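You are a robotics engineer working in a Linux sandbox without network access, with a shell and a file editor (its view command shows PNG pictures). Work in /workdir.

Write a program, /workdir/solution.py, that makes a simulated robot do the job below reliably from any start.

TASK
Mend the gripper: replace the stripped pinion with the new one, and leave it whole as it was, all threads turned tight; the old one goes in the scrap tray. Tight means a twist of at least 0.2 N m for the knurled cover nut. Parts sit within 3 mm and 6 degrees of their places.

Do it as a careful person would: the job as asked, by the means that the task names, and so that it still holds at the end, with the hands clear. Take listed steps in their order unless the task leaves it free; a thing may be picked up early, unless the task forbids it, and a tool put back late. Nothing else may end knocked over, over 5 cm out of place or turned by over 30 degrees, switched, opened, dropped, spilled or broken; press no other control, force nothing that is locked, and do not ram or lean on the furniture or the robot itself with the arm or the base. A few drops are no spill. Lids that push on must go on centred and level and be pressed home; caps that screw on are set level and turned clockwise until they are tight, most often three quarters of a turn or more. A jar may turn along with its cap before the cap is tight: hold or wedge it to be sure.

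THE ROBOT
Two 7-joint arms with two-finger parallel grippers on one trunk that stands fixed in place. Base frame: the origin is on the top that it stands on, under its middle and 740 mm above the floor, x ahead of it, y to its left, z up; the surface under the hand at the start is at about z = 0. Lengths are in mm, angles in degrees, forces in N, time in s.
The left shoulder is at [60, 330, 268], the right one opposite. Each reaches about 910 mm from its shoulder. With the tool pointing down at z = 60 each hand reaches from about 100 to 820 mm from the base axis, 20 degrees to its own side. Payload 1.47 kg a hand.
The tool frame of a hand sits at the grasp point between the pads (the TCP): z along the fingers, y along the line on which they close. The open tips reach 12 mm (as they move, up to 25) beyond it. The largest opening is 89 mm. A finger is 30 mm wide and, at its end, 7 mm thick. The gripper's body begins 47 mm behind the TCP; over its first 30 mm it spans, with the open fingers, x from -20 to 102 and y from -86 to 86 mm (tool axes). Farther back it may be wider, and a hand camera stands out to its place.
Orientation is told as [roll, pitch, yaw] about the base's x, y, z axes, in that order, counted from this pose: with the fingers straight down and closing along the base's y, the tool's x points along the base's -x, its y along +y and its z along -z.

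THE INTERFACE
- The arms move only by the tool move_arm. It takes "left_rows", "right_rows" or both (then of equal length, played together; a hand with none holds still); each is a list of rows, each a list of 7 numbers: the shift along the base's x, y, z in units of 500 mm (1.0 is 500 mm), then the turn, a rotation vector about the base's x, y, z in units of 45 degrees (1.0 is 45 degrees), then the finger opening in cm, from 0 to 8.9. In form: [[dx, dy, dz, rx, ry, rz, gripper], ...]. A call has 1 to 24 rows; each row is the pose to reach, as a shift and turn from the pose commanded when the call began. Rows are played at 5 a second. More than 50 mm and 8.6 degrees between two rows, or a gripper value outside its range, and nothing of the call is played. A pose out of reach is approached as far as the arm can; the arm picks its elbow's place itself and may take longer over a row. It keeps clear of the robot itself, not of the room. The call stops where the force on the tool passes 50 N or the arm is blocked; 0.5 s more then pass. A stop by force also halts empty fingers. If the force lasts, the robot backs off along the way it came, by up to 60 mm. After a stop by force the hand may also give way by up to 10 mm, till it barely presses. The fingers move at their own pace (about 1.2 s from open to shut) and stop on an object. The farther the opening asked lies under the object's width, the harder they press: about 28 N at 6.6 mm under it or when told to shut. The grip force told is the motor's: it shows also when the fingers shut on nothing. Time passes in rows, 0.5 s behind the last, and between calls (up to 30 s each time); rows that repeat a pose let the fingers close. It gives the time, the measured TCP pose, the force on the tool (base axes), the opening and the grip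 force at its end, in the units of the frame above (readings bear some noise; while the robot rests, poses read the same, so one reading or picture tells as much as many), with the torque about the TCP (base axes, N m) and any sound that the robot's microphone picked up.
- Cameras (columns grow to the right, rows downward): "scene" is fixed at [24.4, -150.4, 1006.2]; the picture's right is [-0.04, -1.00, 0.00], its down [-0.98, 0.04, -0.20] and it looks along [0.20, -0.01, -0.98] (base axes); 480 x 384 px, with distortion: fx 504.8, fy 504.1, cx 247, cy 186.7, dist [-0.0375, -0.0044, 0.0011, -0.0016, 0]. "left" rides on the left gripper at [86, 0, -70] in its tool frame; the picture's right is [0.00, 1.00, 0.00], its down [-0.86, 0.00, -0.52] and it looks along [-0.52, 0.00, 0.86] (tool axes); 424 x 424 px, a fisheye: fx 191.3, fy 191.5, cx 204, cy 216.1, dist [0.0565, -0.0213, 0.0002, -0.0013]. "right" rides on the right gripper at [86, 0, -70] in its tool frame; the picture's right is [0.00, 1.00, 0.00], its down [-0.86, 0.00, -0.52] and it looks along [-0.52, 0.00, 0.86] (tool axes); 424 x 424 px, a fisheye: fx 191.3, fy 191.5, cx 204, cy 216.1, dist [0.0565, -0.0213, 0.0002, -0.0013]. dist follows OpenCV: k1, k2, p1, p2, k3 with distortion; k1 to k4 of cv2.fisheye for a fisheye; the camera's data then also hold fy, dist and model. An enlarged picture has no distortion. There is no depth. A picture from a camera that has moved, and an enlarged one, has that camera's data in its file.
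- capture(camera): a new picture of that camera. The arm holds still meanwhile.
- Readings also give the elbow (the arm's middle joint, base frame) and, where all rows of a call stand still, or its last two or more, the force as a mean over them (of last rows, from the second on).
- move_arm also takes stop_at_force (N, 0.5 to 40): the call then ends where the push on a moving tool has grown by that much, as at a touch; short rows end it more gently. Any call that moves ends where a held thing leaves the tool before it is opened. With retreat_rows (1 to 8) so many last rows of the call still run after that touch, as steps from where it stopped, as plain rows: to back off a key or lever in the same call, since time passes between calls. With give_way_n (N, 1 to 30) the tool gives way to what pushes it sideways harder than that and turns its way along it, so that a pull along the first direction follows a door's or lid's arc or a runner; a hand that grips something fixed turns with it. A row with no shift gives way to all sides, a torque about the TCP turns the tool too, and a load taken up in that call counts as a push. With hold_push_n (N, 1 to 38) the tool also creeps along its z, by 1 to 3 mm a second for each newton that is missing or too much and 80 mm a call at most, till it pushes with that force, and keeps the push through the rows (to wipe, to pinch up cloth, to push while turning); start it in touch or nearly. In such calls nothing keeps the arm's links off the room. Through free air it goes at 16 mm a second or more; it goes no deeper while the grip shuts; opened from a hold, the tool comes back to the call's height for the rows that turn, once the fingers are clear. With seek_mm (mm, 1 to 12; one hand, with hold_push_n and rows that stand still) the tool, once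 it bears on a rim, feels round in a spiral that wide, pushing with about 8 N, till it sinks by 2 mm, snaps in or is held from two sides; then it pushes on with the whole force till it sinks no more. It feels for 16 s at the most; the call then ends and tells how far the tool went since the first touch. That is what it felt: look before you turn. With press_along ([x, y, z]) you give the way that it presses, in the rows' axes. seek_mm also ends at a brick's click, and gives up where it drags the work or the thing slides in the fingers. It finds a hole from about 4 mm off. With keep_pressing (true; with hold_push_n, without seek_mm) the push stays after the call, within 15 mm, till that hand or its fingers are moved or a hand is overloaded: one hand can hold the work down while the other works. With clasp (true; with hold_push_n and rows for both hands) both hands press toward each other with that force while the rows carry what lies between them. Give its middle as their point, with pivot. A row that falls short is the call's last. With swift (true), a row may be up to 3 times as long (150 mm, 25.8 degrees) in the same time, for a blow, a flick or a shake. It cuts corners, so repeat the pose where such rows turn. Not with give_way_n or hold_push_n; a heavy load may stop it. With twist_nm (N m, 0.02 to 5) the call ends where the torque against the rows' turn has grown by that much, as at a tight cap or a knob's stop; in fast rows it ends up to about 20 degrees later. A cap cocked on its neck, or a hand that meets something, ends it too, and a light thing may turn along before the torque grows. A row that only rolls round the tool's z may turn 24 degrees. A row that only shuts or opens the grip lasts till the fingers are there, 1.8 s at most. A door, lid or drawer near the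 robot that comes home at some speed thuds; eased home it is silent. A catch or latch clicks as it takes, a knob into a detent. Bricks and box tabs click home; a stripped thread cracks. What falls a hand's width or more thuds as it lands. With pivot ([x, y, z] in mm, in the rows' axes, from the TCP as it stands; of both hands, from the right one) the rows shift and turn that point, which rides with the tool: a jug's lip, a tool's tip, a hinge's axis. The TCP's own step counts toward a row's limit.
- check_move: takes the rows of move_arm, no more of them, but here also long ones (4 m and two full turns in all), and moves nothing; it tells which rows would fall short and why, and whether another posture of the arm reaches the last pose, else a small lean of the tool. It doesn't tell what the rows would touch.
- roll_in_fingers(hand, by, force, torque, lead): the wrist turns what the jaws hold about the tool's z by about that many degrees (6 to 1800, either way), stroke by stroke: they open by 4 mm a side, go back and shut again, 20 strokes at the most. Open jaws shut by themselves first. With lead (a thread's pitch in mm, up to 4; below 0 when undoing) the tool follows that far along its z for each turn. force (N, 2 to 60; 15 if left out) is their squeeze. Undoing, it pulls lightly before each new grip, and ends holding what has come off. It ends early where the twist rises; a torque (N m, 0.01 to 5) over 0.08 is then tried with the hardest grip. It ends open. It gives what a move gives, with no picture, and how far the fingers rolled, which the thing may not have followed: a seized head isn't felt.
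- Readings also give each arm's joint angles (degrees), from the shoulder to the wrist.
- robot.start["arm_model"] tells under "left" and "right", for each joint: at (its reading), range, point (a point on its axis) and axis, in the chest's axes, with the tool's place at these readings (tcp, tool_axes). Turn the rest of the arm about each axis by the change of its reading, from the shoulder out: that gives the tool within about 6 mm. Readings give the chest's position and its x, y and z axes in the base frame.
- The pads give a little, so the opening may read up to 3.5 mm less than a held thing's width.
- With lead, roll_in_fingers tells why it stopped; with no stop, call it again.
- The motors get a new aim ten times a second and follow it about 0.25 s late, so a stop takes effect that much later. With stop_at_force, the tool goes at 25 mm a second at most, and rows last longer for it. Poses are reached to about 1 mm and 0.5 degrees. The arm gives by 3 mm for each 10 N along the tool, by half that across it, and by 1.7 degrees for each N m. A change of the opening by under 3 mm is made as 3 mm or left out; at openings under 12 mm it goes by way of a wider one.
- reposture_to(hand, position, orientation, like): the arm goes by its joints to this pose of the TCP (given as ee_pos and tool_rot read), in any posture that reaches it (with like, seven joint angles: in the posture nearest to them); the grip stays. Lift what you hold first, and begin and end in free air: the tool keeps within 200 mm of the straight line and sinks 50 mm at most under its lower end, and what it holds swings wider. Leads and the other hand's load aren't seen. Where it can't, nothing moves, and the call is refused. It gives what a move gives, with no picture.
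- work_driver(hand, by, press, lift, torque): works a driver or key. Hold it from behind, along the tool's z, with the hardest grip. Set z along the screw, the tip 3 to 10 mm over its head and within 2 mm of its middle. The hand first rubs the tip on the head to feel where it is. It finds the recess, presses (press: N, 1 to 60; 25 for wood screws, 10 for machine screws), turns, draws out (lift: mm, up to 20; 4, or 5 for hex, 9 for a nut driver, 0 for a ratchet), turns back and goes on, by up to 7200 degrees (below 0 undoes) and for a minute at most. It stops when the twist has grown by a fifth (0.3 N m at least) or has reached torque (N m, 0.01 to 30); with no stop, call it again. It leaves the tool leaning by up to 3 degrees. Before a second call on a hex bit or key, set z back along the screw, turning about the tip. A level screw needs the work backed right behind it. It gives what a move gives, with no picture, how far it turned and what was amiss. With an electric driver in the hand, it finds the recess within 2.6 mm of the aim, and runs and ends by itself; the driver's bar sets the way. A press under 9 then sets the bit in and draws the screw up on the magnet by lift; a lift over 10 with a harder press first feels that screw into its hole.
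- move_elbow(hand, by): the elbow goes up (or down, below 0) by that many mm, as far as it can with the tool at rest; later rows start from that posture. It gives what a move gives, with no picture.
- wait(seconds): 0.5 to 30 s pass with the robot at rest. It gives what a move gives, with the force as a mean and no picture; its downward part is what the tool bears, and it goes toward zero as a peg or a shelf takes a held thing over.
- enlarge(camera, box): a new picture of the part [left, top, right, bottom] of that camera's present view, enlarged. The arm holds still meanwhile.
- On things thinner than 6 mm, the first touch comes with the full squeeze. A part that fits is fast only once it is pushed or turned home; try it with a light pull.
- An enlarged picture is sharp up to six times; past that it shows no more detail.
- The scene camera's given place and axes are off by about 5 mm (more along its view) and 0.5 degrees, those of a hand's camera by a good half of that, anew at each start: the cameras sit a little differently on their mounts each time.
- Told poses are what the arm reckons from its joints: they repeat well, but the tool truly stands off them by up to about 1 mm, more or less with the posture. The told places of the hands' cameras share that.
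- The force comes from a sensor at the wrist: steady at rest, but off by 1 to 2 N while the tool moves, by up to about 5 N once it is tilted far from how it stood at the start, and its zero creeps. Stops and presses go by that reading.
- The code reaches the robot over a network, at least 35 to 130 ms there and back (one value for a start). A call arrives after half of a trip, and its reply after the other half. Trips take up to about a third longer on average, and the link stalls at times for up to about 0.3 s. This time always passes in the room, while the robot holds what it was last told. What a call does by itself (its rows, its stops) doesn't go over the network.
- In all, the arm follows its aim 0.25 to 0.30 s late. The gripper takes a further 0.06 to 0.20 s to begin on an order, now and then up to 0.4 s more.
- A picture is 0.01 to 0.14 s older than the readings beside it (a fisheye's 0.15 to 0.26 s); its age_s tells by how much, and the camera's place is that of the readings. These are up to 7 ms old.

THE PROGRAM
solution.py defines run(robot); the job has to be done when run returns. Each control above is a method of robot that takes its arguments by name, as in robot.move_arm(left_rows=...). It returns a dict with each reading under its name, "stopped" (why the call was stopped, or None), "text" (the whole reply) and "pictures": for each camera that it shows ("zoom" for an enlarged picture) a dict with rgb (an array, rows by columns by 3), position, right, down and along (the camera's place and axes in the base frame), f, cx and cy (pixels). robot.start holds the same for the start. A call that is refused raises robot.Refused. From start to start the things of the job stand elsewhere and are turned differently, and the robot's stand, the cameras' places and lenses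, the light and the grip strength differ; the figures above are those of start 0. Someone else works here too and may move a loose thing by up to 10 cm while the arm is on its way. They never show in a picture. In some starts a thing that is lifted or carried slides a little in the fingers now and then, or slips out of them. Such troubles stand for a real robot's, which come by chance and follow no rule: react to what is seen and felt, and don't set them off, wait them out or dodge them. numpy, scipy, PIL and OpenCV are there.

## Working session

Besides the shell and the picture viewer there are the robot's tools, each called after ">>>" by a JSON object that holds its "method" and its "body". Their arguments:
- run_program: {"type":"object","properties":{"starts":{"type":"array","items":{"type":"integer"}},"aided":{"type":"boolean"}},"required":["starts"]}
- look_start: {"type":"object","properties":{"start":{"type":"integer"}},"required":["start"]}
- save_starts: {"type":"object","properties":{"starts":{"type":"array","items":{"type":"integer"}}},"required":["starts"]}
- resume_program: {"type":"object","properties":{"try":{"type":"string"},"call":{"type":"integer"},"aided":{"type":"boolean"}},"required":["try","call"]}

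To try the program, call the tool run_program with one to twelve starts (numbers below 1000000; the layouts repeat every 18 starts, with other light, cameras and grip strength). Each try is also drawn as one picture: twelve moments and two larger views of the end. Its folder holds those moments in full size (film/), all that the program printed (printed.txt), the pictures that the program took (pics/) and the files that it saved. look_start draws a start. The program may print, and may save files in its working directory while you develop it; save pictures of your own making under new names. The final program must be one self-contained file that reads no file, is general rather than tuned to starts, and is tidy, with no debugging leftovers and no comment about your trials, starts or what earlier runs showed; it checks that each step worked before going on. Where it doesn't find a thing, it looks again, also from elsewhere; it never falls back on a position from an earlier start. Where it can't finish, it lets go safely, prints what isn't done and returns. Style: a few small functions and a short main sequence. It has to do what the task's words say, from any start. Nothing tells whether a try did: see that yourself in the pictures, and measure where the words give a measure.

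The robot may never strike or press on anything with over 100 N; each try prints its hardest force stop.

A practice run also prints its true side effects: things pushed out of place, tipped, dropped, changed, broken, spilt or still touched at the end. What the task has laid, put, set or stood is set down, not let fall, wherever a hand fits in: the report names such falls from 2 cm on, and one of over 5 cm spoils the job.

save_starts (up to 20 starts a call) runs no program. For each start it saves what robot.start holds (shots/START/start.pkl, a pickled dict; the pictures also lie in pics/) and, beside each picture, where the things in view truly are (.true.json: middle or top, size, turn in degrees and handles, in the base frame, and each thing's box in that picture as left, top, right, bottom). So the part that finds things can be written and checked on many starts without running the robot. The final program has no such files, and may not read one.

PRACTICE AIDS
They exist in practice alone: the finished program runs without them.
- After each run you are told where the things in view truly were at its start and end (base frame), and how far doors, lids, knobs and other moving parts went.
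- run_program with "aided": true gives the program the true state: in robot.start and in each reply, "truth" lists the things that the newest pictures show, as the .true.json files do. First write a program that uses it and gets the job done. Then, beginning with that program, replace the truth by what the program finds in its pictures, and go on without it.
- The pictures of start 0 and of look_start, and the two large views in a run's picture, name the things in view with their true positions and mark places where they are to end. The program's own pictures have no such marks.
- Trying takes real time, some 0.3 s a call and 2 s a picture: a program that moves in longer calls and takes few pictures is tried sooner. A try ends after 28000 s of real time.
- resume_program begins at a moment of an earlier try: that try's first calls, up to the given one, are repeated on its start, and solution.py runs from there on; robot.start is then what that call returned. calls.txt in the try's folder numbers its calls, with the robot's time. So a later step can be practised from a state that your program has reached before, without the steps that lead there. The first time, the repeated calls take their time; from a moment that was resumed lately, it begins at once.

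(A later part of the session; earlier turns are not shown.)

```bash
cd /workdir/dev; cat src/b_see.py
```

```text
# ---------------------------------------------------------------- pictures

def camera_axes(pic):
    return np.column_stack([pic['right'], pic['down'], pic['along']])


def remounted(pic, mount):
    """The picture with its camera shifted and turned by the six numbers of mount, in its own axes."""
    axes = camera_axes(pic)
    right, down, along = (axes @ Rotation.from_rotvec(mount[3:], degrees=True).as_matrix()).T
    return dict(pic, position=pic['position'] + axes @ mount[:3], right=right, down=down, along=along)


def project(pic, points):
    """Column and row at which the picture shows points of the base frame."""
    x, y, z = np.moveaxis((points - pic['position']) @ camera_axes(pic), -1, 0)
    k = pic.get('dist')
    if pic.get('model') == 'fisheye':
        radius = np.hypot(x, y) + 1e-9
        angle = np.arctan2(radius, z)
        scale = angle * np.polyval([*k[::-1], 1], angle ** 2) / radius
        x, y = x * scale, y * scale
    else:
        x, y = x / np.maximum(z, 1), y / np.maximum(z, 1)
        if k is not None:
            r2 = np.minimum(x * x + y * y, 1)
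            scale = np.polyval([k[4], k[1], k[0], 1], r2)
            x, y = (x * scale + 2 * k[2] * x * y + k[3] * (r2 + 2 * x * x),
                    y * scale + 2 * k[3] * x * y + k[2] * (r2 + 2 * y * y))
    return np.stack([pic['cx'] + pic['f'] * x, pic['cy'] + pic.get('fy', pic['f']) * y], axis=-1)


def sample(image, pixels):
    """The image's values at a two-dimensional array of pixels; NaN outside it."""
    return cv2.remap(image, pixels.astype(np.float32), None, cv2.INTER_LINEAR, borderValue=(np.nan,) * 4)


def log_colour(pic, blur):
    return np.log(cv2.GaussianBlur(pic['rgb'].astype(np.float32), (0, 0), blur) + 10)


def pixels_per_mm(pic, place):
    return pic['f'] / np.linalg.norm(place - pic['position'])


class TopView:
    """A picture laid on a level plane, its colours counted from the table's."""

    def __init__(self, pic, centre, half=500, cell=2.0):
        self.points, self.cell = grid(centre, half, cell), cell
        colour = sample(log_colour(pic, 0.7), project(pic, self.points))
        sight = self.points - pic['position']
        colour[sight @ pic['along'] < 0.45 * np.linalg.norm(sight, axis=-1)] = np.nan
        self.tint = colour[..., :2] - colour[..., 1:]
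        self.light = colour.mean(axis=-1)
        seen = ~np.isnan(self.light)
        if seen.any():
            warmth = self.tint.sum(axis=-1)
            counts, edges = np.histogram(warmth[seen], 160, (-0.4, 0.4))
            table = abs(warmth - edges[gaussian_filter1d(counts, 2).argmax()]) < 0.02
            self.tint -= np.median(self.tint[table], axis=0)
            self.light -= np.median(self.light[table])

    def mask(self, tint):
        return ((self.tint > tint[0]) & (self.tint < tint[1])).all(axis=-1)

    def hulls(self, tint, thinnest=8):
        """The convex outlines of the patches of that tint, the largest first."""
        size = round(thinnest / self.cell) | 1
        brush = cv2.getStructuringElement(cv2.MORPH_ELLIPSE, (size, size))
        mask = cv2.morphologyEx(self.mask(tint).astype(np.uint8), cv2.MORPH_OPEN, brush)
        contours = cv2.findContours(mask, cv2.RETR_EXTERNAL, cv2.CHAIN_APPROX_SIMPLE)[0]
        hulls = [cv2.convexHull(contour)[:, 0] for contour in sorted(contours, key=cv2.contourArea, reverse=True)]
        return [self.points[hull[:, 1], hull[:, 0], :2].astype(np.float32) for hull in hulls]

    def patches(self, tint, half, least, most):
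        """Poses, with y along the long side, of the patches of that tint whose size is within these factors."""
        found = []
        for hull in self.hulls(tint):
            middle, sides, angle = cv2.minAreaRect(hull)
            factors = np.sort(sides) / 2 / half[:2]
            if least < factors.min() and factors.max() < most:
                found.append(level([*middle, self.points[0, 0, 2]], angle + 90 * (sides[0] > sides[1])))
        return found


def spot_gearbox(pic, centre):
    """Rough pose of the closed gearbox: two nuts at their distance with the cover between them."""
    view = TopView(pic, at_height(centre, COVER_TOP))
    covered = view.points[view.mask(COVER.tint)]
    nuts = [pose.place for pose in view.patches(NUT.tint, NUT.half, 0.5, 1.6)]
    for a, b in combinations(nuts, 2):
        middle = (a + b) / 2
        if abs(span(a, b) - 2 * STUD_OFFSET) < 10 and (span(covered, middle) < 25).sum() * view.cell ** 2 > 700:
            return level(middle, heading(b - a) + 90)
    return None


def spot_tray(pic, centre):
    view = TopView(pic, at_height(centre, 2 * TRAY_HALF[2] - 4))
    for pose in view.patches(TRAY_TINT, TRAY_HALF, 0.85, 1.25):
        return Box(level(at_height(pose.place, TRAY_HALF[2]), pose.yaw), TRAY_HALF)
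    return None


def spot_leaflet(pic, centre):
    """The standing leaflet, from the edge of its sheet that rests on the table."""
    for hull in TopView(pic, at_height(centre, 0), half=600).hulls(PAPER_TINT)[:1]:
        corners = np.pad(cv2.approxPolyDP(hull, 15, True)[:, 0], ((0, 0), (0, 1)))
        sides = [(a, b) for a, b in zip(corners, np.roll(corners, -1, axis=0))
                 if abs(span(a, b) - 2 * LEAFLET_HALF[1]) < 50]
        for a, b in sorted(sides, key=lambda side: span((side[0] + side[1]) / 2, pic['position']))[:1]:
            back = np.cross(b - a, UP)
            foot = level((a + b) / 2, heading(back * np.sign(back @ (corners.mean(axis=0) - a))))
            lean = Pose(np.zeros(3), Rotation.from_euler('y', LEAFLET_LEAN, degrees=True))
            return Box(foot * lean * level([LEAFLET_HALF[0], 0, LEAFLET_HALF[2]]), LEAFLET_HALF)
    return None


def image_normals(pic, outline, pose):
    """Unit vectors across the outline's edges as they lie in the picture."""
    points, across = outline[:, 0], outline[:, 1]
    along = project(pic, pose(points + 0.1 * np.cross(across, UP))) - project(pic, pose(points))
    return along[:, ::-1] * [1, -1] / np.linalg.norm(along, axis=1, keepdims=True)


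def best_match(pic, outline, poses, shifts, blur):
    """Of all poses and shifts, the one at which the outline lies best on edges, and how well (up to 1)."""
    pixels = max(0.8, blur * pixels_per_mm(pic, poses[0].place))
    down, right = np.gradient(log_colour(pic, pixels) * pixels, axis=(0, 1))
    best = (-1.0, poses[0])
    for pose in poses:
        at = project(pic, pose(outline[:, 0]) + shifts[:, None])
        gx, gy = sample(right, at), sample(down, at)
        nx, ny = image_normals(pic, outline, pose).T[..., None]
        across, along = np.linalg.norm(gx * nx + gy * ny, axis=-1), np.linalg.norm(gy * nx - gx * ny, axis=-1)
        scores = np.nan_to_num((across - along) / (across + along + 0.03)).mean(axis=1)
        if scores.max() > best[0]:
            best = (scores.max(), Pose(pose.place + shifts[scores.argmax()], pose.turn))
    return best[1], best[0]


def edge_pixels(pic, outline, pose, band):
    """For each point of the outline, the pixel of the sharpest edge within the band and its weight."""
    offsets = np.linspace(-band - 0.3, band + 0.3, 41)
    at = project(pic, pose(outline[:, None, 0] + outline[:, None, 1] * offsets[:, None]))
    profiles = gaussian_filter1d(sample(log_colour(pic, 1.0), at), 1.5, axis=1, order=1)
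    contrast = np.nan_to_num(np.linalg.norm(profiles, axis=-1)) / (offsets[1] - offsets[0])
    peak = (contrast * (abs(offsets) <= band)).argmax(axis=1)
    rows = np.arange(len(outline))
    strength = contrast[rows, peak]
    crest = (strength >= contrast[rows, peak - 1]) & (strength >= contrast[rows, peak + 1])
    return at[rows, peak], crest * strength / (strength + 0.1)


def misses(pic, outline, pose, edges):
    """How far, in mm, each point of the outline lies from its edge in the picture."""
    pixels, weights = edges
    error = (project(pic, pose(outline[:, 0])) - pixels) * image_normals(pic, outline, pose)
    return error.sum(axis=1) * weights / pixels_per_mm(pic, pose.place)


def fit_outline(pic, outline, pose, doubt):
    """The pose near the given one that fits the edges; doubt is how far its x, y, z and yaw may be off."""
    def moved(change):
        return Pose(pose.place + change[:3], turned(change[3]) * pose.turn)

    def residuals(change, edges):
        return np.append(np.arcsinh(misses(pic, outline, moved(change), edges) / 0.08), change / doubt)

    change = np.zeros(4)
    for band in (1.2, 0.7, 0.45):
        change = least_squares(residuals, change, args=(edge_pixels(pic, outline, moved(change), band),)).x
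    return moved(change)


def in_sight(pic, points, boxes):
    """Which of the points no box hides from the camera."""
    probes = points + (pic['position'] - points) * np.linspace(0.02, 0.9, 60)[:, None, None]
    return np.all([box.distance(probes).min(axis=0) > 0 for box in boxes], axis=0)


def measure(pic, kind, guess, reach, depth=0.0, swing=0.0, hiders=()):
    """A part's pose and how well it fits, sought within reach (level), depth (in height) and swing (in yaw)."""
    core = Box(guess * level(kind.solids[-1][0]), 0.9 * np.array(kind.solids[-1][1]))
    outline = kind.outline[in_sight(pic, guess(kind.outline[:, 0]), [core, *hiders])]
    sight = guess.place - pic['position']
    step = max(0.6, reach / 12)
    heights = np.linspace(-depth, depth, 1 + 2 * int(np.ceil(depth / 2)))
    shifts = (grid(np.zeros(3), reach, step).reshape(-1, 1, 3) + heights[:, None] * sight / sight[2]).reshape(-1, 3)
    yaws = np.linspace(-swing, swing, 1 + 2 * int(np.ceil(swing * kind.half[1] / 50)))
    pose, _ = best_match(pic, outline, [guess * level(np.zeros(3), yaw) for yaw in yaws], shifts, step / 2)
    pose = fit_outline(pic, outline, pose, np.array([3, 3, 3 if depth else 0.001, 3 if swing else 0.001]))
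    pose, score = best_match(pic, outline, [pose], np.zeros((1, 3)), 0.25)
    dev_fit(pic, kind, guess, pose, score, outline, dict(reach=reach, depth=depth, swing=swing, hiders=hiders))  #DEV
    return pose, score


def calibrate(pics, rough):
    """The hand camera's true mounting and the gearbox's pose, from views of it at several yaws."""
    fits = [measure(pic, CLOSED, rough, reach=10, depth=6, swing=2) for pic in pics]
    views = [(pic, edge_pixels(pic, CLOSED.outline, pose, 0.5))
             for pic, (pose, score) in zip(pics, fits) if score > GOOD_FIT]
    if len(views) < 3:
        raise Trouble('the gearbox does not show clearly from close by')

    def gearbox(numbers):
        return level(rough.place + [*numbers[6:8], 0], rough.yaw + numbers[8])

    def residuals(numbers, scale):
        errors = [misses(remounted(pic, numbers[:6]), CLOSED.outline, gearbox(numbers), edges) for pic, edges in views]
        return np.append(np.arcsinh(np.concatenate(errors) / scale), numbers[:6] / [2, 2, 2, 0.2, 0.2, 0.2])

    numbers = np.zeros(9)
    for scale in (2.0, 0.25):
        numbers = least_squares(residuals, numbers, args=(scale,)).x
    return numbers[:6], gearbox(numbers)
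```

```bash
cd /workdir/dev; cat src/c_hand.py
```

```text
# ---------------------------------------------------------------- the robot

WRIST = 155              # the wrist turns this far to either side
REACH = (185, 690)       # from the shoulder, with the fingers down
CRUISE = 200             # the hand and what it holds pass over the gearbox at this height
HIGH = 330               # and over everything at this one
TRIES = 5


class Hand:
    """One arm, its fingers pointing down. A stop is its x, y, z and yaw, the yaw counted as the wrist winds."""

    def __init__(self, robot, side):
        self.robot, self.side, self.sign = robot, side, 1 if side == 'left' else -1
        self.shoulder = FLAT * np.add(robot.start['arm_model'][side]['point'][0], robot.start['chest position'])
        self.mount = np.zeros(6)     # correction of its camera's place
        self.slack = 13              # room left beside a part that it reaches for
        self.load = None             # the part in the fingers
        self.hold = None             # that part's pose in the hand
        self.read(robot.start)
        self.opening = min(self.width, 89)
        self.first_pose = self.pose

    def read(self, reply):
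        angles = reply[self.side + '_tool_rot']
        self.pose = Pose(np.array(reply[self.side + '_ee_pos']), Rotation.from_euler('xyz', angles, degrees=True))
        self.stop = self.stop_at(self.pose, self.sign * reply[self.side + '_joint angles'][6])
        self.width = reply[self.side + '_width']
        self.twist = reply[self.side + '_wrist_torque'][2]
        self.reply = reply  #DEV
        if self.load and self.width < self.load.kind.width - 5:
            part, self.load = self.load, None
            part.pose = level(at_height(self.pose.place, part.kind.height), self.pose.yaw)
            dev_note(self, 'SLIPPED')  #DEV
            raise Slipped(f'the {part.kind.name} slipped out of the fingers')
        return reply

    def easy_yaw(self, place):
        """The yaw at which the wrist is in the middle of its range."""
        return heading(place[:3] - self.shoulder) + 180

    def winding(self, stop):
        return stop[3] - self.easy_yaw(stop)

    def stop_at(self, pose, winding=0.0):
        near = self.easy_yaw(pose.place) + winding
        return np.append(pose.place, near + wrap(pose.yaw - near))

    def reaches(self, places, margin=0):
        distance = span(places, self.shoulder)
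        return (distance > REACH[0] + margin) & (distance < REACH[1] - margin)

    def solids(self):
        """Fingers, their links, the camera and the gripper's body."""
        pad = (self.width if self.load else self.opening) / 2
        return [((0, pad + 6.5, 0), (15, 6.5, 25)), ((0, -pad - 6.5, 0), (15, 6.5, 25)),
                ((0, 0, 51), (20, pad + 42, 26)), ((-62, 0, 80), (45, 30, 33)), ((0, 0, 170), (40, 66, 93))]

    def body_points(self):
        boxes = boxes_at(level(np.zeros(3)), self.solids())
        if self.load:
            boxes += boxes_at(self.hold, self.load.kind.solids)
        return np.concatenate([box.points() for box in boxes])

    def rows(self, path):
        """The rows for a path. One with little turn also sets the hand upright again."""
        changes = np.asarray(path) - self.stop
        lean = (turned(self.stop[3]) * self.pose.turn.inv()).as_rotvec(degrees=True) * (abs(changes[:, 3]).max() < 20)
        rows = [[*change[:3] / 500, *(lean + change[3] * UP) / 45, self.opening / 10] for change in changes]
        return {self.side + '_rows': np.array(rows).tolist()}

    def can_follow(self, path):
        return 'every row is in reach' in self.robot.check_move(**self.rows(path))['text']

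    def play(self, path, **guards):
        """Plays one call; true if one of the guards ended it."""
        reply = self.read(self.robot.move_arm(**self.rows(path), **guards))
        dev_note(self, f'play {len(path)} {guards or ""}')  #DEV
        if reply['stopped']:
            self.rest()
        if 'out of reach' in reply['text'] or (reply['stopped'] and not guards):
            raise Trouble(f"the {self.side} arm was held up: {reply['stopped'] or 'out of reach'}")
        return bool(reply['stopped'])

    def follow(self, *stops, step=45.0, **guards):
        path = spaced([self.stop, *stops], step, 7.5)
        return any(self.play(path[k:k + 24], **guards) for k in range(0, len(path), 24))

    def rise(self, height, **options):
        return self.follow(raised(self.stop, height), **options)

    def roll(self, angle, pace=23.5, **guards):
        """Turns on the spot, counter-clockwise from above, by pace degrees a row."""
        return self.play(spaced([self.stop, self.stop + [0, 0, 0, angle]], 1, pace), **guards)

    def roll_room(self, direction):
        """How far the hand can turn on the spot in that direction."""
        most = WRIST - direction * self.winding(self.stop)
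        for angle in np.arange(min(most, 2 * WRIST), 0, -15):
            if self.can_follow(spaced([self.stop, self.stop + [0, 0, 0, direction * (angle + 4)]], 1, 23.5)):
                return angle
        return 0.0

    def fingers(self, opening):
        if abs(opening - self.opening) > 1:
            self.opening = opening
            self.read(self.robot.move_arm(**{self.side + '_rows': [[0, 0, 0, 0, 0, 0, opening / 10]]}))

    def open_for(self, kind):
        self.fingers(kind.width + 2 * self.slack)

    def shut_on(self, kind):
        """Shuts the fingers; true if they stop at the part's width."""
        self.fingers(kind.width - 8)
        dev_note(self, 'shut')  #DEV
        return abs(self.width - kind.width) < 3

    def release(self):
        part, self.load = self.load, None
        pose = self.pose * self.hold
        part.pose = level(pose.place, pose.yaw)
        self.open_for(part.kind)
        return part

    def rest(self):
        self.read(self.robot.wait(seconds=0.5))

    def look(self, place=None, radius=0):
        """A picture of the whole view or, enlarged, of the surroundings of a place."""
        self.rest()
        if place is None:
            return remounted(self.robot.capture(camera=self.side)['pictures'][self.side], self.mount)
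        lens, place = self.robot.start['pictures'][self.side], (self.first_pose * self.pose.inverse())(place)
        half = np.clip(radius * pixels_per_mm(lens, place), 36, 115)
        middle = np.clip(project(lens, place), half, len(lens['rgb']) - 1 - half)
        box = [int(value) for value in (*middle - half, *middle + half)]
        return remounted(self.robot.enlarge(camera=self.side, box=box)['pictures']['zoom'], self.mount)


def raised(stop, height):
    return stop + [0, 0, height, 0]


def with_height(stop, z):
    return raised(stop, z - stop[2])


def spaced(stops, step, turn):
    """The path through the stops, the first left out, in steps no longer than step and turn."""
    path = []
    for a, b in zip(stops, stops[1:]):
        count = max(np.linalg.norm(b[:3] - a[:3]) / step, abs(b[3] - a[3]) / turn)
        path.extend(np.linspace(a, b, 1 + int(np.ceil(count - 1e-6)))[1:])
    return path or [stops[-1]]


class Bench:
    """What is known of the things on the table."""

    def __init__(self, robot):
        self.robot = robot
        self.hands = [Hand(robot, 'left'), Hand(robot, 'right')]
        self.worker, self.helper = self.hands
        self.posts = [Box(level(place), (60, 60, 400)) for place in [np.zeros(3)] + [h.shoulder for h in self.hands]]
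        self.gearbox = self.tray = self.leaflet = None
        self.parts = []

    def obstacles(self, but=None):
        boxes = [box for box in (self.tray, self.leaflet) if box and box is not but]
        if self.gearbox:
            boxes += boxes_at(self.gearbox, GEARBOX_SOLIDS)
        for part in self.parts:
            if part.pose and part is not but and all(hand.load is not part for hand in self.hands):
                boxes += boxes_at(part.pose, part.kind.solids)
        return boxes

    def in_tray(self, place, margin=0):
        return bool(self.tray) and (abs(self.tray.pose.inverse()(place)[:2]) < np.array(TRAY_HALF[:2]) - margin).all()

    def gaps(self, hand, path, but=None):
        """For each obstacle, how near the hand and its load come to it on that path."""
        body = hand.body_points()
        points = np.concatenate([level(stop[:3], stop[3])(body) for stop in path])
        return np.array([box.distance(points).min() for box in self.obstacles(but)] + [np.inf])

    def room(self, places):
        """How far places on the table are from everything."""
        return np.min([box.distance(at_height(places, 10)) for box in self.obstacles() + self.posts], axis=0)

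    def sightings(self, pic, part):
        """Where on the table the picture shows something like the part, the likeliest first."""
        kind = part.kind
        view = TopView(pic, at_height(self.gearbox.place, kind.half[2]))
        hiders = [box for box in self.obstacles(but=part) + self.posts if box is not self.tray]
        found = [level(at_height(pose.place, kind.height + TRAY_FLOOR * self.in_tray(pose.place)), pose.yaw)
                 for pose in view.patches(kind.tint, kind.half, 0.4, 1.8)
                 if in_sight(pic, pose.place[None], hiders)[0] and any(hand.reaches(pose.place) for hand in self.hands)]
        return sorted(found, key=lambda pose: span(pose.place, (part.pose or self.gearbox).place))

    def notice(self, pic):
        """Follows the tray and the loose parts if the picture shows that they have been moved."""
        self.tray = spot_tray(pic, self.gearbox.place) or self.tray
        for part in self.parts:
            if part.pose is None or (part.pose.place[2] < 50 and all(hand.load is not part for hand in self.hands)):
                for pose in self.sightings(pic, part)[:1]:
                    if part.pose is None or 20 < span(pose.place, part.pose.place) < 130:
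                        dev_log('NOTICED', part.kind.name, part.pose and part.pose.place, pose.place)  #DEV
                        part.pose = pose


def routes(hand, goal, lowest):
    """Ways to a stop: up, round the shoulder and down, low ones first, the hand turning on the way, before or after."""
    share = np.linspace(0, 1, 9)
    start, end = hand.stop[:3] - hand.shoulder, goal[:3] - hand.shoulder
    bearings = heading(start) + share * wrap(heading(end) - heading(start))
    radii = np.interp(share, [0, 1], [span(start, 0), span(end, 0)])
    places = hand.shoulder + turned(bearings).apply([1, 0, 0]) * radii[:, None]
    for height in sorted({max(height, goal[2], lowest) for height in (0, CRUISE, HIGH)}):
        for done in (share, np.ones(9), np.zeros(9)):
            windings = hand.winding(hand.stop) + done * (hand.winding(goal) - hand.winding(hand.stop))
            arc = [[x, y, height, bearing + 180 + winding] for (x, y, _), bearing, winding in zip(places, bearings, windings)]
            yield [with_height(hand.stop, height), *np.array(arc), with_height(goal, height)]


def travel(bench, hand, goals, hover=0.0, but=None):
    """Brings the hand to hover over the first of the goals that it can get down to, and returns that goal."""
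    lowest = 0 if bench.leaflet else HIGH
    for goal in goals:
        if bench.gaps(hand, spaced([raised(goal, 60), goal], 15, 1), but).min() < 0.5:
            continue
        for route in routes(hand, raised(goal, hover), lowest):
            if bench.gaps(hand, spaced(route, 30, 15)).min() > 8 and hand.can_follow([*route, goal]):
                hand.follow(*route, raised(goal, hover))
                return goal
    raise NoWay(f'the {hand.side} hand finds no way there')


def ranked(bench, hand, poses, but=None):
    """The stops for these poses of the hand: those with much room and little turning first."""
    def merit(stop):
        room = np.minimum(bench.gaps(hand, [stop, raised(stop, 30)], but), 20).sum()
        return room - 0.5 * span(stop[:3], poses[0].place) - 0.01 * (abs(stop[3] - hand.stop[3]) + abs(hand.winding(stop)))

    stops = [hand.stop_at(pose) for pose in poses]
    return sorted((stop for stop in stops if abs(hand.winding(stop)) < WRIST), key=merit, reverse=True)


def any_yaw(place, step=15):
    return [level(place, yaw) for yaw in np.arange(0, 360, step)]


def withdraw(bench, hand):
    """Takes the hand up and back to its own shoulder."""
    toward = turned(heading(bench.gearbox.place - hand.shoulder)).apply([1, 0, 0])
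    travel(bench, hand, ranked(bench, hand, any_yaw(at_height(hand.shoulder + 260 * toward, HIGH + 70), 45)))


def park(bench, hand):
    """Puts an arm out to its side, with its shoulder turned away from the work."""
    y = hand.sign * max(430.0, hand.sign * bench.gearbox.place[1] + 300)
    hand.read(bench.robot.reposture_to(hand=hand.side, position=[340, y, 500], orientation=[0, 0, -90 * hand.sign],
                                       like=[70, -42, -62, 97, -38, 115, 100]))
```

```bash
cd /workdir/dev; cat src/d_job.py; cat src/z_dev.py
```

```text
# ---------------------------------------------------------------- looking round

def overviews(bench, hand, centre):
    """Pictures from high up: from over the centre first, then from places round it."""
    for shift in ([0, 0, 0], [0, -170, 0], [0, 170, 0], [150, -170, 0], [150, 170, 0], [-100, 0, 0]):
        poses = [level(at_height(centre + shift, z), yaw) * level([ahead, 0, 0])
                 for yaw, ahead, z in product((0, 45, -45, 90, -90), (86, 0), (HIGH + 50, HIGH))]
        stops = [hand.stop_at(pose) for pose in poses if hand.reaches(pose.place)]
        try:
            travel(bench, hand, [stop for stop in stops if abs(hand.winding(stop)) < WRIST])
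        except NoWay:
            continue
        yield hand.look()


def find_gearbox(bench):
    """Its rough pose: from the first pictures, or else from new ones."""
    ahead = np.array([300.0, 0, 0])
    first = bench.robot.start['pictures']
    for pic in chain((first[name] for name in ('left', 'right', 'scene')),
                     *(overviews(bench, hand, ahead + [0, 150 * hand.sign, 0]) for hand in bench.hands)):
        pose = spot_gearbox(pic, ahead)
        if pose:
            return pose
    raise Trouble('the gripper to be mended is not to be seen')


def calibration_views(bench, hand):
    pics = []
    for winding, height in ((-110, 40), (-35, 0), (40, 30), (115, 0)):
        place = at_height(bench.gearbox.place, CRUISE + height)
        try:
            travel(bench, hand, [np.append(place, hand.easy_yaw(place) + winding + off) for off in (0, 20, -20, 40)])
        except NoWay:
            continue
        pics.append(hand.look(bench.gearbox.place, 75))
    return pics


def survey(bench):
    """Finds everything, chooses the arm that does the work and calibrates its camera."""
    for hand in bench.hands:
        hand.follow(with_height(hand.stop, HIGH + 70))
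    bench.gearbox = find_gearbox(bench)
    if not bench.worker.reaches(bench.gearbox.place, STUD_OFFSET):
        bench.worker, bench.helper = bench.helper, bench.worker
    hand = bench.worker
    park(bench, bench.helper)
    for overview in overviews(bench, hand, bench.gearbox.place):
        bench.gearbox = spot_gearbox(overview, bench.gearbox.place) or bench.gearbox
        bench.leaflet = spot_leaflet(overview, bench.gearbox.place) or bench.leaflet
        bench.notice(overview)
        if bench.tray and bench.leaflet:
            break
    if not bench.tray:
        raise Trouble('the scrap tray is not to be seen')
    hand.fingers(60)
    hand.mount, bench.gearbox = calibrate(calibration_views(bench, hand), bench.gearbox)
    hand.slack = 5
    dev_log('CAL', hand.mount, bench.gearbox.place, bench.gearbox.yaw, 'tray', bench.tray.pose.place, 'leaflet', bench.leaflet and bench.leaflet.pose.place)  #DEV
    tight = [bench.gearbox * level([0, y, 0]) for y in (STUD_OFFSET, -STUD_OFFSET)]
    shaft = bench.gearbox * level((PINION_TOP - COVER_TOP) * UP)
    bench.nuts = [Part(NUT, pose * level(THREAD_TURNS * THREAD_PITCH * UP), pose) for pose in tight]
    bench.cover = Part(COVER, bench.gearbox, bench.gearbox)
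    bench.old, bench.new = Part(OLD_PINION, shaft, shaft), Part(NEW_PINION, shaft, None)
    bench.parts = [*bench.nuts, bench.cover, bench.old, bench.new]
    bench.notice(remounted(overview, hand.mount))


def sees(hand, part, reach):
    """Looks closely at where the part should be; true, and its pose is taken, if it is there."""
    kind = part.kind
    pic = hand.look(part.pose.place - kind.height / 2 * UP, kind.half[1] + reach + 8)
    pose, score = measure(pic, kind, part.pose, reach, swing=min(kind.period / 2, 11.25))
    if score > GOOD_FIT:
        part.pose = pose
    return score > GOOD_FIT


def guesses(bench, hand, part):
    """Where to look for a part: where it was, then wherever a wider view shows something like it."""
    if part.pose:
        yield part.pose
        yield from bench.sightings(hand.look(), part)[:1]
    for pic in overviews(bench, hand, (part.pose or bench.gearbox).place):
        bench.notice(pic)
        yield from bench.sightings(pic, part)[:2]


# ---------------------------------------------------------------- handling

def grips(bench, hand, part):
    """The stops at which the hand can take the part, the best first."""
    yaws = (0, 180) if part.kind is COVER else np.arange(0, 360, 7.5)
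    backs = (0, -6) if part is bench.new else (0,)
    poses = [part.pose * level(part.kind.grip * UP, yaw) * level([back, 0, 0]) for back in backs for yaw in yaws]
    return ranked(bench, hand, poses, but=part)


def reach_for(bench, hand, part):
    """Brings the open fingers round the part; false if it is not where it was thought to be."""
    hand.open_for(part.kind)
    travel(bench, hand, [with_height(stop, CRUISE) for stop in grips(bench, hand, part)])
    if not sees(hand, part, 16):
        return False
    seen = part.pose
    goal = travel(bench, hand, grips(bench, hand, part), hover=50, but=part)
    if not sees(hand, part, 5):
        return False
    goal = goal + [*(part.pose.place - seen.place), wrap(part.pose.yaw - seen.yaw) * (part.kind is COVER)]
    hand.follow(raised(goal, 30))
    if hand.follow(goal, step=4, stop_at_force=6):
        hand.rise(40)
        return False
    return True


def lift(hand, part):
    """Draws the gripped part straight up."""
    hand.load, hand.hold = part, hand.pose.inverse() * part.pose
    if part.kind is not COVER:
        hand.hold = level(hand.hold.place * [1, 0, 1], wrap(hand.hold.yaw, part.kind.period or 1e-6))
    else:
        hand.hold = level(hand.hold.place * [1, 0, 1], wrap(hand.hold.yaw, 180))
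    if hand.rise(part.kind.entry + 10, step=4, stop_at_force=12):
        raise Trouble(f'the {part.kind.name} is caught on something')


def take(bench, hand, part):
    """Finds the part and picks it up. What lies out of the hand's reach, the other arm brings nearer."""
    for guess in guesses(bench, hand, part):
        part.pose = guess
        if not hand.reaches(guess.place):
            hand_over(bench, part)
        for _ in range(2):
            if not reach_for(bench, hand, part):
                break
            if hand.shut_on(part.kind):
                return lift(hand, part)
            hand.open_for(part.kind)
    raise Trouble(f'the {part.kind.name} is not to be found')


def hand_over(bench, part):
    withdraw(bench, bench.worker)
    carry(bench, bench.helper, part, lambda bench, hand: set_aside(bench, hand, bench.hands))
    withdraw(bench, bench.helper)
    park(bench, bench.helper)


def carry(bench, hand, part, deliver):
    """Takes the part and delivers it, taking it up again as often as it gets lost on the way."""
    for _ in range(TRIES):
        try:
            if hand.load is not part:
                take(bench, hand, part)
            if deliver(bench, hand):
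                return
        except Slipped as slip:
            print(slip)
    raise Trouble(f'the {part.kind.name} could not be brought to its place')


def placings(bench, hand, poses, but=None):
    """The stops that bring the held part into one of the poses, the best first."""
    return ranked(bench, hand, [pose * hand.hold.inverse() for pose in poses], but)


def set_down(hand, goal):
    """Lowers the held part until it touches, lets go and returns it."""
    hand.follow(raised(goal, 16))
    if not hand.follow(raised(goal, -8), step=1.5, stop_at_force=3):
        raise Trouble(f'the {hand.load.kind.name} does not come to stand')
    part = hand.release()
    hand.rise(50)
    return part


def free_spots(bench, hands):
    """Places on the table that these hands reach, with much room and near the gearbox, the best first."""
    spots = grid(at_height(bench.gearbox.place, 0), 280, 20).reshape(-1, 3)
    far = span(spots, bench.gearbox.place)
    merit = np.minimum(bench.room(spots), 100) - 0.15 * far
    usable = (far < 290) & (spots[:, 0] > 90) & np.all([hand.reaches(spots, 35) for hand in hands], axis=0)
    return spots[usable][np.argsort(-merit[usable])]


def set_aside(bench, hand, hands=None):
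    kind = hand.load.kind
    for _ in range(TRIES):
        tops = [at_height(spot, kind.height) for spot in free_spots(bench, hands or [hand])[:40:8]]
        stops = chain.from_iterable(placings(bench, hand, any_yaw(top))[:6] for top in tops)
        goal = travel(bench, hand, stops, hover=CRUISE - kind.height - kind.grip)
        bench.notice(hand.look())
        if bench.gaps(hand, [goal]).min() > 15:
            part = set_down(hand, goal)
            part.pose = level(at_height(part.pose.place, kind.height), part.pose.yaw)
            return sees(hand, part, 8)
    raise Trouble(f'there is no room for the {kind.name}')


def to_tray(bench, hand):
    kind = hand.load.kind
    for _ in range(TRIES):
        spots = [bench.tray.pose([x, y, 0]) for x, y in product((0, 15, -15), (0, 30, -30))]
        spots = [spot for spot in spots if hand.reaches(spot)]
        if not spots:
            raise Trouble('the scrap tray is out of reach')
        tops = [at_height(spot, TRAY_FLOOR + kind.height) for spot in spots]
        stops = chain.from_iterable(placings(bench, hand, any_yaw(top), bench.tray)[:6] for top in tops)
        goal = travel(bench, hand, stops, hover=CRUISE - kind.height - kind.grip, but=bench.tray)
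        bench.tray = spot_tray(hand.look(), goal[:3]) or bench.tray
        if bench.in_tray(goal[:3], 28):
            part = set_down(hand, goal)
            part.pose = level(at_height(part.pose.place, TRAY_FLOOR + kind.height), part.pose.yaw)
            return sees(hand, part, 8)
    raise Trouble('the scrap tray is not to be found')


def see_hold(hand):
    """Measures how the part lies in the fingers; false if it does not show upright."""
    kind, guess = hand.load.kind, hand.pose * hand.hold
    pic = hand.look(guess.place - kind.height / 2 * UP, kind.half[1] + 14)
    pose, score = measure(pic, kind, guess, 4, depth=8, swing=min(kind.period, 4),
                          hiders=boxes_at(hand.pose, hand.solids()[:2]))
    dev_log('HOLD', hand.hold.place, hand.hold.yaw, '->', (hand.pose.inverse() * pose).place, (hand.pose.inverse() * pose).yaw)  #DEV
    if score > GOOD_FIT:
        hold = hand.pose.inverse() * pose
        hand.hold = level(hold.place, hold.yaw)
    return score > GOOD_FIT


def to_seat(bench, hand):
    """Lowers the held part onto its shaft or studs, feeling round if it does not go down."""
    part, kind = hand.load, hand.load.kind
    seats = any_yaw(part.seat.place) if kind is NUT else [part.seat, part.seat * level(np.zeros(3), 180)]
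    hovers = placings(bench, hand, [seat * level((kind.entry + 16) * UP) for seat in seats])
    hover = travel(bench, hand, hovers)
    seat = level(part.seat.place, (level(hover[:3], hover[3]) * hand.hold).yaw)
    for x, y, yaw in FEELING:
        if not see_hold(hand):
            break
        aim = seat * level([x, y, 0], yaw * (kind is NEW_PINION))
        goal = hand.stop_at(aim * hand.hold.inverse(), hand.winding(hand.stop))
        hand.follow(raised(goal, kind.entry + 8))
        hand.follow(raised(goal, kind.entry + 2.5))
        touched = hand.follow(raised(goal, -4), step=1.2, stop_at_force=5)
        dev_log('SEAT', kind.name, (x, y, yaw), 'touched', touched, 'off', hand.stop - goal)  #DEV
        if touched and hand.stop[2] - goal[2] < 1.6:
            hand.release()
            part.pose = seat
            return True
        hand.follow(with_height(hand.stop, hover[2]), step=8)
    set_aside(bench, hand)
    return False


FEELING = [(0, 0, 0), (0, 0, 0), (1, 0, 4), (-1, 0, -4), (0, 1, 8), (0, -1, -8)]


def put_on(bench, part):
    hand = bench.worker
    carry(bench, hand, part, to_seat)
    hand.rise(50)
    pic = hand.look(part.seat.place, part.kind.half[1] + 14)
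    pose, score = measure(pic, part.kind, part.pose, 3, depth=12, swing=3)
    if score < GOOD_FIT or np.linalg.norm(pose.place - part.seat.place) > 3:
        raise Trouble(f'the {part.kind.name} does not sit in its place')


# ---------------------------------------------------------------- the nuts

def new_grip(hand, nut, top, direction):
    """Grips the nut anew, the wrist wound back for a stroke in that direction, and returns the stroke's length."""
    hand.open_for(NUT)
    hand.roll(-direction * hand.roll_room(-direction))
    hand.follow(np.append(at_height(nut.seat.place, top + NUT.grip), hand.stop[3]))
    stroke = hand.roll_room(direction)
    if not hand.shut_on(NUT) or stroke < 30:
        raise Trouble('the nut cannot be turned')
    return stroke


def unscrew(bench, nut):
    """Turns the nut until a light pull lifts it, and keeps it in the fingers."""
    hand, turns = bench.worker, 0.0
    if not any(reach_for(bench, hand, nut) for _ in range(TRIES)):
        raise Trouble('the nut cannot be gripped')
    while turns < THREAD_TURNS + 4:
        top = COVER_TOP + THREAD_PITCH * min(turns, THREAD_TURNS)
        stroke = new_grip(hand, nut, top, 1)
        hand.roll(stroke)
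        turns += stroke / 360
        if turns > THREAD_TURNS - 0.2:
            before = hand.stop
            hand.rise(3)
            if hand.stop[2] - before[2] > 1.5:
                nut.pose = level(hand.pose.place - NUT.grip * UP)
                return lift(hand, nut)
            hand.follow(before)
    raise Trouble('the nut does not come off')


def screw_down(bench, nut):
    """Turns the nut, which rests on its stud, until it is tight."""
    hand, turns = bench.worker, 0.0
    while turns < THREAD_TURNS + 4:
        top = COVER_TOP + THREAD_PITCH * max(THREAD_TURNS - turns, 0)
        stroke = new_grip(hand, nut, top, -1)
        hand.rise(-THREAD_PITCH)
        start, loose = hand.stop[3], hand.twist
        brisk = min(stroke, (THREAD_TURNS - 0.5 - turns) * 360)
        stopped = brisk > 0 and hand.roll(-brisk, twist_nm=0.12)
        while not stopped and start - hand.stop[3] < stroke - 3:
            stopped = hand.roll(-min(120, stroke - start + hand.stop[3]), pace=5.5, twist_nm=0.1)
        turns += (start - hand.stop[3]) / 360
        dev_log('TURNS', turns, 'twist', hand.twist - loose)  #DEV
        while stopped and abs(hand.twist - loose) < TIGHT and start - hand.stop[3] < stroke + 8:
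            hand.roll(-2)
        if abs(hand.twist - loose) >= TIGHT:
            dev_log('TIGHT', turns, 'twist', hand.twist - loose)  #DEV
            hand.open_for(NUT)
            hand.rise(50)
            nut.pose = level(at_height(nut.seat.place, COVER_TOP))
            return
    raise Trouble('the nut does not get tight')


# ---------------------------------------------------------------- the job

def take_off_nuts(bench):
    for nut in bench.nuts:
        try:
            unscrew(bench, nut)
        except Slipped as slip:
            print(slip)
        carry(bench, bench.worker, nut, set_aside)


def take_off_cover(bench):
    carry(bench, bench.worker, bench.cover, set_aside)


def scrap_old_pinion(bench):
    carry(bench, bench.worker, bench.old, to_tray)


def fit_new_pinion(bench):
    put_on(bench, bench.new)


def fit_cover(bench):
    put_on(bench, bench.cover)


def fit_nuts(bench):
    for nut in bench.nuts:
        carry(bench, bench.worker, nut, to_seat)
        screw_down(bench, nut)


def check_gearbox(bench):
    hand = bench.worker
    hand.fingers(60)
    travel(bench, hand, ranked(bench, hand, any_yaw(at_height(bench.gearbox.place, CRUISE), 45)))
    pose, score = measure(hand.look(bench.gearbox.place, 75), CLOSED, bench.gearbox, 3, depth=6, swing=2)
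    if score < GOOD_FIT or np.linalg.norm(pose.place - bench.gearbox.place) > 2:
        raise Trouble('the closed gripper does not look as it did')


def let_go(bench):
    """Sets down whatever is still held and takes the hands away."""
    for hand in bench.hands:
        try:
            if hand.load:
                set_aside(bench, hand)
            if hand is bench.worker and bench.gearbox:
                hand.fingers(max(hand.opening, NUT.width + 10))
                withdraw(bench, hand)
        except (Trouble, bench.robot.Refused) as trouble:
            print(f'The {hand.side} hand could not be taken away: {trouble}')


def run(robot):
    bench = Bench(robot)
    steps = [survey, take_off_nuts, take_off_cover, scrap_old_pinion, fit_new_pinion, fit_cover, fit_nuts, check_gearbox]
    try:
        while steps:
            dev_log('==== STEP', steps[0].__name__)  #DEV
            steps[0](bench)
            steps.pop(0)
    except (Trouble, robot.Refused) as trouble:
        dev_trace()  #DEV
        print(f'Stopped: {trouble}. Not done:', ', '.join(step.__name__.replace('_', ' ') for step in steps))
    let_go(bench)
    print('end t', bench.worker.reply['t'])  #DEV

import pickle, traceback
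np.set_printoptions(precision=2, suppress=True, linewidth=200)
_LOG = open('log.txt', 'w'); _N = [0]
def dev_log(*a):
    print(*[round(float(x), 2) if isinstance(x, (float, np.floating)) else x for x in a], file=_LOG, flush=True)
def dev_trace():
    dev_log(traceback.format_exc())
def dev_note(h, tag):
    d = h.reply; s = h.side
    extra = [l[:200] for l in d['text'].split('\n') if l and not l.startswith(('t:', 'left_', 'right_', 'chest')) and 'allow a turn' not in l]
    dev_log(f"  [{s[0]} {tag}] t={d['t']} {h.stop} r={d[s+'_tool_rot'][:2]} w={h.width} F={d[s+'_contact_force']} T={d[s+'_wrist_torque']} j3={d[s+'_joint angles'][2]} j7={d[s+'_joint angles'][6]}", *extra)
def dev_fit(pic, kind, guess, pose, score, outline, options):
    _N[0] += 1; name = f"fit{_N[0]:03d}"
    dev_log('FIT', name, kind.name, 'guess', guess.place, guess.yaw, '->', pose.place, pose.yaw, 'score', score)
    flat = lambda p: (p.place, p.turn.as_quat())
    options = dict(options, hiders=[(flat(b.pose), b.half) for b in options.get('hiders', ())])
    pickle.dump(dict(pic=pic, kind=kind.name, guess=flat(guess), pose=flat(pose), options=options), open(name + '.pkl', 'wb'))
    im = pic['rgb'][:, :, ::-1].copy()
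    for p in project(pic, pose(outline[:, 0])):
        if np.isfinite(p).all() and abs(p).max() < 2000: cv2.circle(im, tuple(int(v) for v in p * 16), 12, (0, 0, 255), -1, cv2.LINE_AA, 4)
    cv2.putText(im, f'{kind.name} {score:.2f}', (3, 30), 0, 0.5, (0, 255, 255), 1)
    cv2.imwrite(name + '.jpg', im)
```

```bash
cd /workdir; ls runs | tail -20; ls runs/011_start9 | head -60; grep -n "TURNS" runs/011_start9/log.txt | head; n=$(grep -n "TURNS" runs/011_start9/log.txt | tail -1 | cut -d: -f1); sed -n "$((n-22)),$((n+16))p" runs/011_start9/log.txt | cut -c1-260
```

```text
008_start5
009_start11
009_start14
009_start4
010_start0
010_start1
010_start10
010_start13
010_start14
010_start16
010_start17
010_start3
010_start4
010_start6
010_start8
010_start9
011_start11
011_start13
011_start4
011_start9
calls.txt
film
film.png
fit001.jpg
fit001.pkl
fit002.jpg
fit002.pkl
fit003.jpg
fit003.pkl
fit004.jpg
fit004.pkl
fit005.jpg
fit005.pkl
fit006.jpg
fit006.pkl
fit007.jpg
fit007.pkl
fit008.jpg
fit008.pkl
fit009.jpg
fit009.pkl
fit010.jpg
fit010.pkl
fit011.jpg
fit011.pkl
fit012.jpg
fit012.pkl
fit013.jpg
fit013.pkl
fit014.jpg
fit014.pkl
fit015.jpg
fit015.pkl
fit016.jpg
fit016.pkl
fit017.jpg
fit017.pkl
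fit018.jpg
fit018.pkl
fit019.jpg
fit019.pkl
fit020.jpg
fit020.pkl
fit021.jpg
fit021.pkl
fit022.jpg
fit022.pkl
fit023.jpg
fit023.pkl
fit024.jpg
fit024.pkl
fit025.jpg
fit025.pkl
fit026.jpg
fit026.pkl
fit027.jpg
fit027.pkl
fit028.jpg
fit028.pkl
fit029.jpg
432:TURNS 0.86 twist 0.01
438:TURNS 1.72 twist -0.03
444:TURNS 2.58 twist 0.02
450:TURNS 3.44 twist 0.04
456:TURNS 4.31 twist -0.02
462:TURNS 5.17 twist 0.0
470:TURNS 6.0 twist -0.03
485:TURNS 6.01 twist -0.05
645:TURNS 6.06 twist -0.08
798:TURNS 6.06 twist 0.01
  [l play 1 ] t=13602.0 [208.4 -30.2 115.8 -19.4] r=[0.1, -0.3] w=25.7 F=[0.6, -0.1, -1.9] T=[0.01, 0.16, 0.08] j3=24.3 j7=-133.8
  [l play 1 ] t=13602.9 [208.4 -30.1 115.8 -21.2] r=[-0.1, -0.1] w=25.7 F=[0.5, -0.2, -1.6] T=[-0.01, 0.17, 0.08] j3=24.0 j7=-136.2
  [l play 1 ] t=13603.7 [208.4 -30.2 115.8 -23.2] r=[0.0, 0.2] w=25.7 F=[0.5, 0.4, -1.3] T=[0.03, 0.19, 0.09] j3=23.8 j7=-138.4
  [l play 1 ] t=13604.5 [208.4 -30.2 115.8 -25. ] r=[0.0, 0.2] w=25.7 F=[0.4, -0.2, -1.9] T=[-0.03, 0.17, 0.13] j3=23.7 j7=-140.1
  [l play 1 ] t=13605.3 [208.4 -30.2 115.8 -27.1] r=[-0.1, 0.0] w=25.7 F=[0.4, -0.5, -1.8] T=[0.06, 0.14, 0.16] j3=23.7 j7=-142.1
  [l play 1 ] t=13606.1 [208.5 -30.2 115.8 -28.8] r=[-0.1, 0.0] w=25.7 F=[0.6, -0.3, -1.6] T=[0.0, 0.22, 0.14] j3=23.6 j7=-143.8
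  [l play 1 ] t=13607.0 [208.5 -30.4 115.8 -31.3] r=[0.2, 0.0] w=26.0 F=[0.5, -0.2, -1.5] T=[0.01, 0.16, 0.19] j3=23.5 j7=-145.9
  [l play 1 ] t=13607.8 [208.5 -30.4 115.8 -33.1] r=[0.2, 0.0] w=26.0 F=[0.3, -0.4, -1.6] T=[0.02, 0.17, 0.09] j3=23.4 j7=-147.7
  [l play 1 ] t=13608.6 [208.7 -30.3 115.7 -35. ] r=[-0.3, -0.1] w=26.0 F=[0.8, -0.8, -1.7] T=[0.04, 0.18, 0.11] j3=23.1 j7=-150.3
  [l play 1 ] t=13609.4 [208.2 -30.5 115.9 -37.2] r=[0.1, 0.0] w=26.0 F=[0.3, -0.1, -1.4] T=[0.02, 0.12, 0.09] j3=23.2 j7=-151.8
  [l play 1 ] t=13610.2 [208.2 -30.5 115.8 -39.3] r=[0.1, 0.0] w=26.0 F=[0.6, -0.4, -1.7] T=[-0.03, 0.23, 0.05] j3=23.0 j7=-153.9
  [l play 1 ] t=13611.1 [208.2 -30.5 115.8 -41.4] r=[0.1, 0.0] w=26.0 F=[0.5, 0.0, -1.6] T=[0.0, 0.15, 0.06] j3=22.9 j7=-156.0
  [l play 1 ] t=13611.9 [208.3 -30.4 115.8 -43.5] r=[-0.3, -0.1] w=25.7 F=[0.7, -0.4, -1.9] T=[-0.04, 0.18, 0.03] j3=22.6 j7=-158.7
  [l play 1 ] t=13612.7 [208.3 -30.5 115.7 -45.4] r=[-0.1, -0.1] w=25.7 F=[0.4, 0.0, -1.6] T=[0.01, 0.15, 0.05] j3=22.6 j7=-160.2
  [l play 1 ] t=13613.5 [208.2 -30.7 115.8 -47.4] r=[0.4, 0.0] w=25.7 F=[0.4, -0.4, -1.5] T=[0.0, 0.21, 0.07] j3=22.7 j7=-161.6
  [l play 1 ] t=13614.4 [208.2 -30.4 115.8 -49.2] r=[-0.3, -0.3] w=25.7 F=[2.4, -1.8, -1.6] T=[0.02, 0.1, 0.08] j3=22.3 j7=-164.3
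  [l play 1 ] t=13615.2 [208.1 -30.6 115.7 -51.2] r=[0.1, 0.6] w=25.7 F=[0.1, 0.2, -1.3] T=[0.03, 0.14, 0.15] j3=22.4 j7=-165.8
  [l play 14 ] t=13619.8 [207.7 -30.5 115.7 258.6] r=[0.2, 0.3] w=35.6 F=[0.4, 0.3, -1.6] T=[-0.04, 0.16, -0.02] j3=44.2 j7=141.4
  [l play 1 ] t=13620.6 [208.4 -29.8 115.7 258.6] r=[0.2, 0.3] w=35.6 F=[0.3, 0.2, -1.5] T=[-0.02, 0.15, -0.01] j3=44.1 j7=141.2
  [l shut] t=13622.5 [207.9 -29.7 115.7 258.5] r=[-0.1, 0.2] w=26.0 F=[0.4, 0.0, -1.5] T=[0.03, 0.18, 0.06] j3=43.9 j7=140.7
  [l play 1 ] t=13623.3 [207.9 -29.7 115.7 258.5] r=[-0.1, 0.2] w=26.0 F=[-0.5, 1.4, 1.3] T=[0.02, 0.18, 0.06] j3=43.9 j7=140.7
  [l play 22 {'twist_nm': 0.1}] t=13624.2 [208.  -29.8 115.5 257.7] r=[-0.3, -0.3] w=26.0 F=[0.7, 0.0, -1.1] T=[0.01, 0.16, -0.13] j3=43.6 j7=139.1 stopped in row 2 (left hand): the torque grew by the amount asked; the commanded pose is now the measured one
TURNS 7.08 twist -0.16
  [l play 1 ] t=13626.1 [207.9 -29.8 115.5 255.8] r=[-0.1, 0.2] w=26.0 F=[0.6, 0.8, -1.5] T=[0.01, 0.17, 0.05] j3=43.7 j7=138.1
  [l play 1 ] t=13626.9 [207.9 -29.7 115.5 253.8] r=[0.3, 0.1] w=26.0 F=[0.4, -0.2, -1.7] T=[0.01, 0.22, 0.03] j3=43.6 j7=136.2
  [l play 1 ] t=13627.7 [208.2 -29.6 115.5 251.9] r=[-0.3, -0.2] w=26.0 F=[1.2, 0.2, -1.9] T=[0.02, 0.19, 0.02] j3=43.1 j7=133.5
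  [l play 1 ] t=13628.5 [208.  -29.6 115.4 249.8] r=[0.2, 0.0] w=25.7 F=[0.2, -0.1, -1.8] T=[-0.05, 0.17, 0.04] j3=43.2 j7=132.1
  [l play 1 ] t=13629.3 [208.1 -29.5 115.4 248. ] r=[-0.1, -0.1] w=25.7 F=[0.7, -0.2, -1.5] T=[0.0, 0.22, 0.09] j3=42.9 j7=130.1
  [l play 1 ] t=13630.2 [208.2 -29.4 115.4 246.1] r=[-0.1, -0.1] w=25.7 F=[0.7, 0.2, -1.2] T=[0.03, 0.22, 0.12] j3=42.7 j7=128.2
  [l play 1 ] t=13631.0 [208.2 -29.4 115.4 244.2] r=[0.0, 0.0] w=25.7 F=[0.7, 0.5, -1.5] T=[0.02, 0.14, 0.12] j3=42.6 j7=126.3
  [l play 1 ] t=13631.8 [208.3 -29.2 115.4 242.4] r=[0.0, 0.0] w=25.7 F=[0.6, 0.2, -1.4] T=[0.0, 0.16, 0.19] j3=42.4 j7=124.5
  [l play 1 ] t=13632.6 [208.4 -29.2 115.4 240. ] r=[0.0, 0.0] w=26.0 F=[0.7, 1.1, -0.9] T=[0.0, 0.14, 0.13] j3=42.2 j7=122.2
  [l play 1 ] t=13633.5 [208.1 -29.6 115.3 238. ] r=[0.2, 0.1] w=26.0 F=[2.0, 2.1, -1.2] T=[0.03, 0.1, 0.09] j3=42.2 j7=120.6
  [l play 1 ] t=13634.3 [208.1 -29.8 115.3 235.9] r=[-0.2, 0.1] w=26.0 F=[1.0, 0.5, -1.7] T=[-0.02, 0.11, 0.06] j3=42.0 j7=118.5
  [l play 1 ] t=13635.1 [208.1 -29.8 115.3 233.9] r=[-0.1, 0.1] w=26.0 F=[0.8, 0.5, -1.6] T=[-0.02, 0.13, 0.07] j3=41.8 j7=116.5
  [l play 1 ] t=13636.7 [208.3 -29.5 115.3 232.1] r=[0.0, 0.1] w=26.0 F=[1.8, 0.1, -1.5] T=[0.0, 0.16, 0.03] j3=41.6 j7=114.7
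  [l play 1 ] t=13637.5 [208.1 -29.8 115.3 229.8] r=[0.0, -0.2] w=26.0 F=[2.3, 1.7, -1.7] T=[0.0, 0.12, 0.04] j3=41.3 j7=112.1
  [l play 1 ] t=13638.4 [207.9 -30.  115.4 227.8] r=[0.1, -0.2] w=25.7 F=[1.0, -0.4, -1.7] T=[0.01, 0.16, 0.02] j3=41.2 j7=110.2
  [l play 1 ] t=13639.2 [207.8 -30.1 115.5 225.8] r=[0.0, 0.4] w=25.7 F=[0.9, -0.6, -1.7] T=[0.01, 0.18, 0.01] j3=41.3 j7=109.0
```

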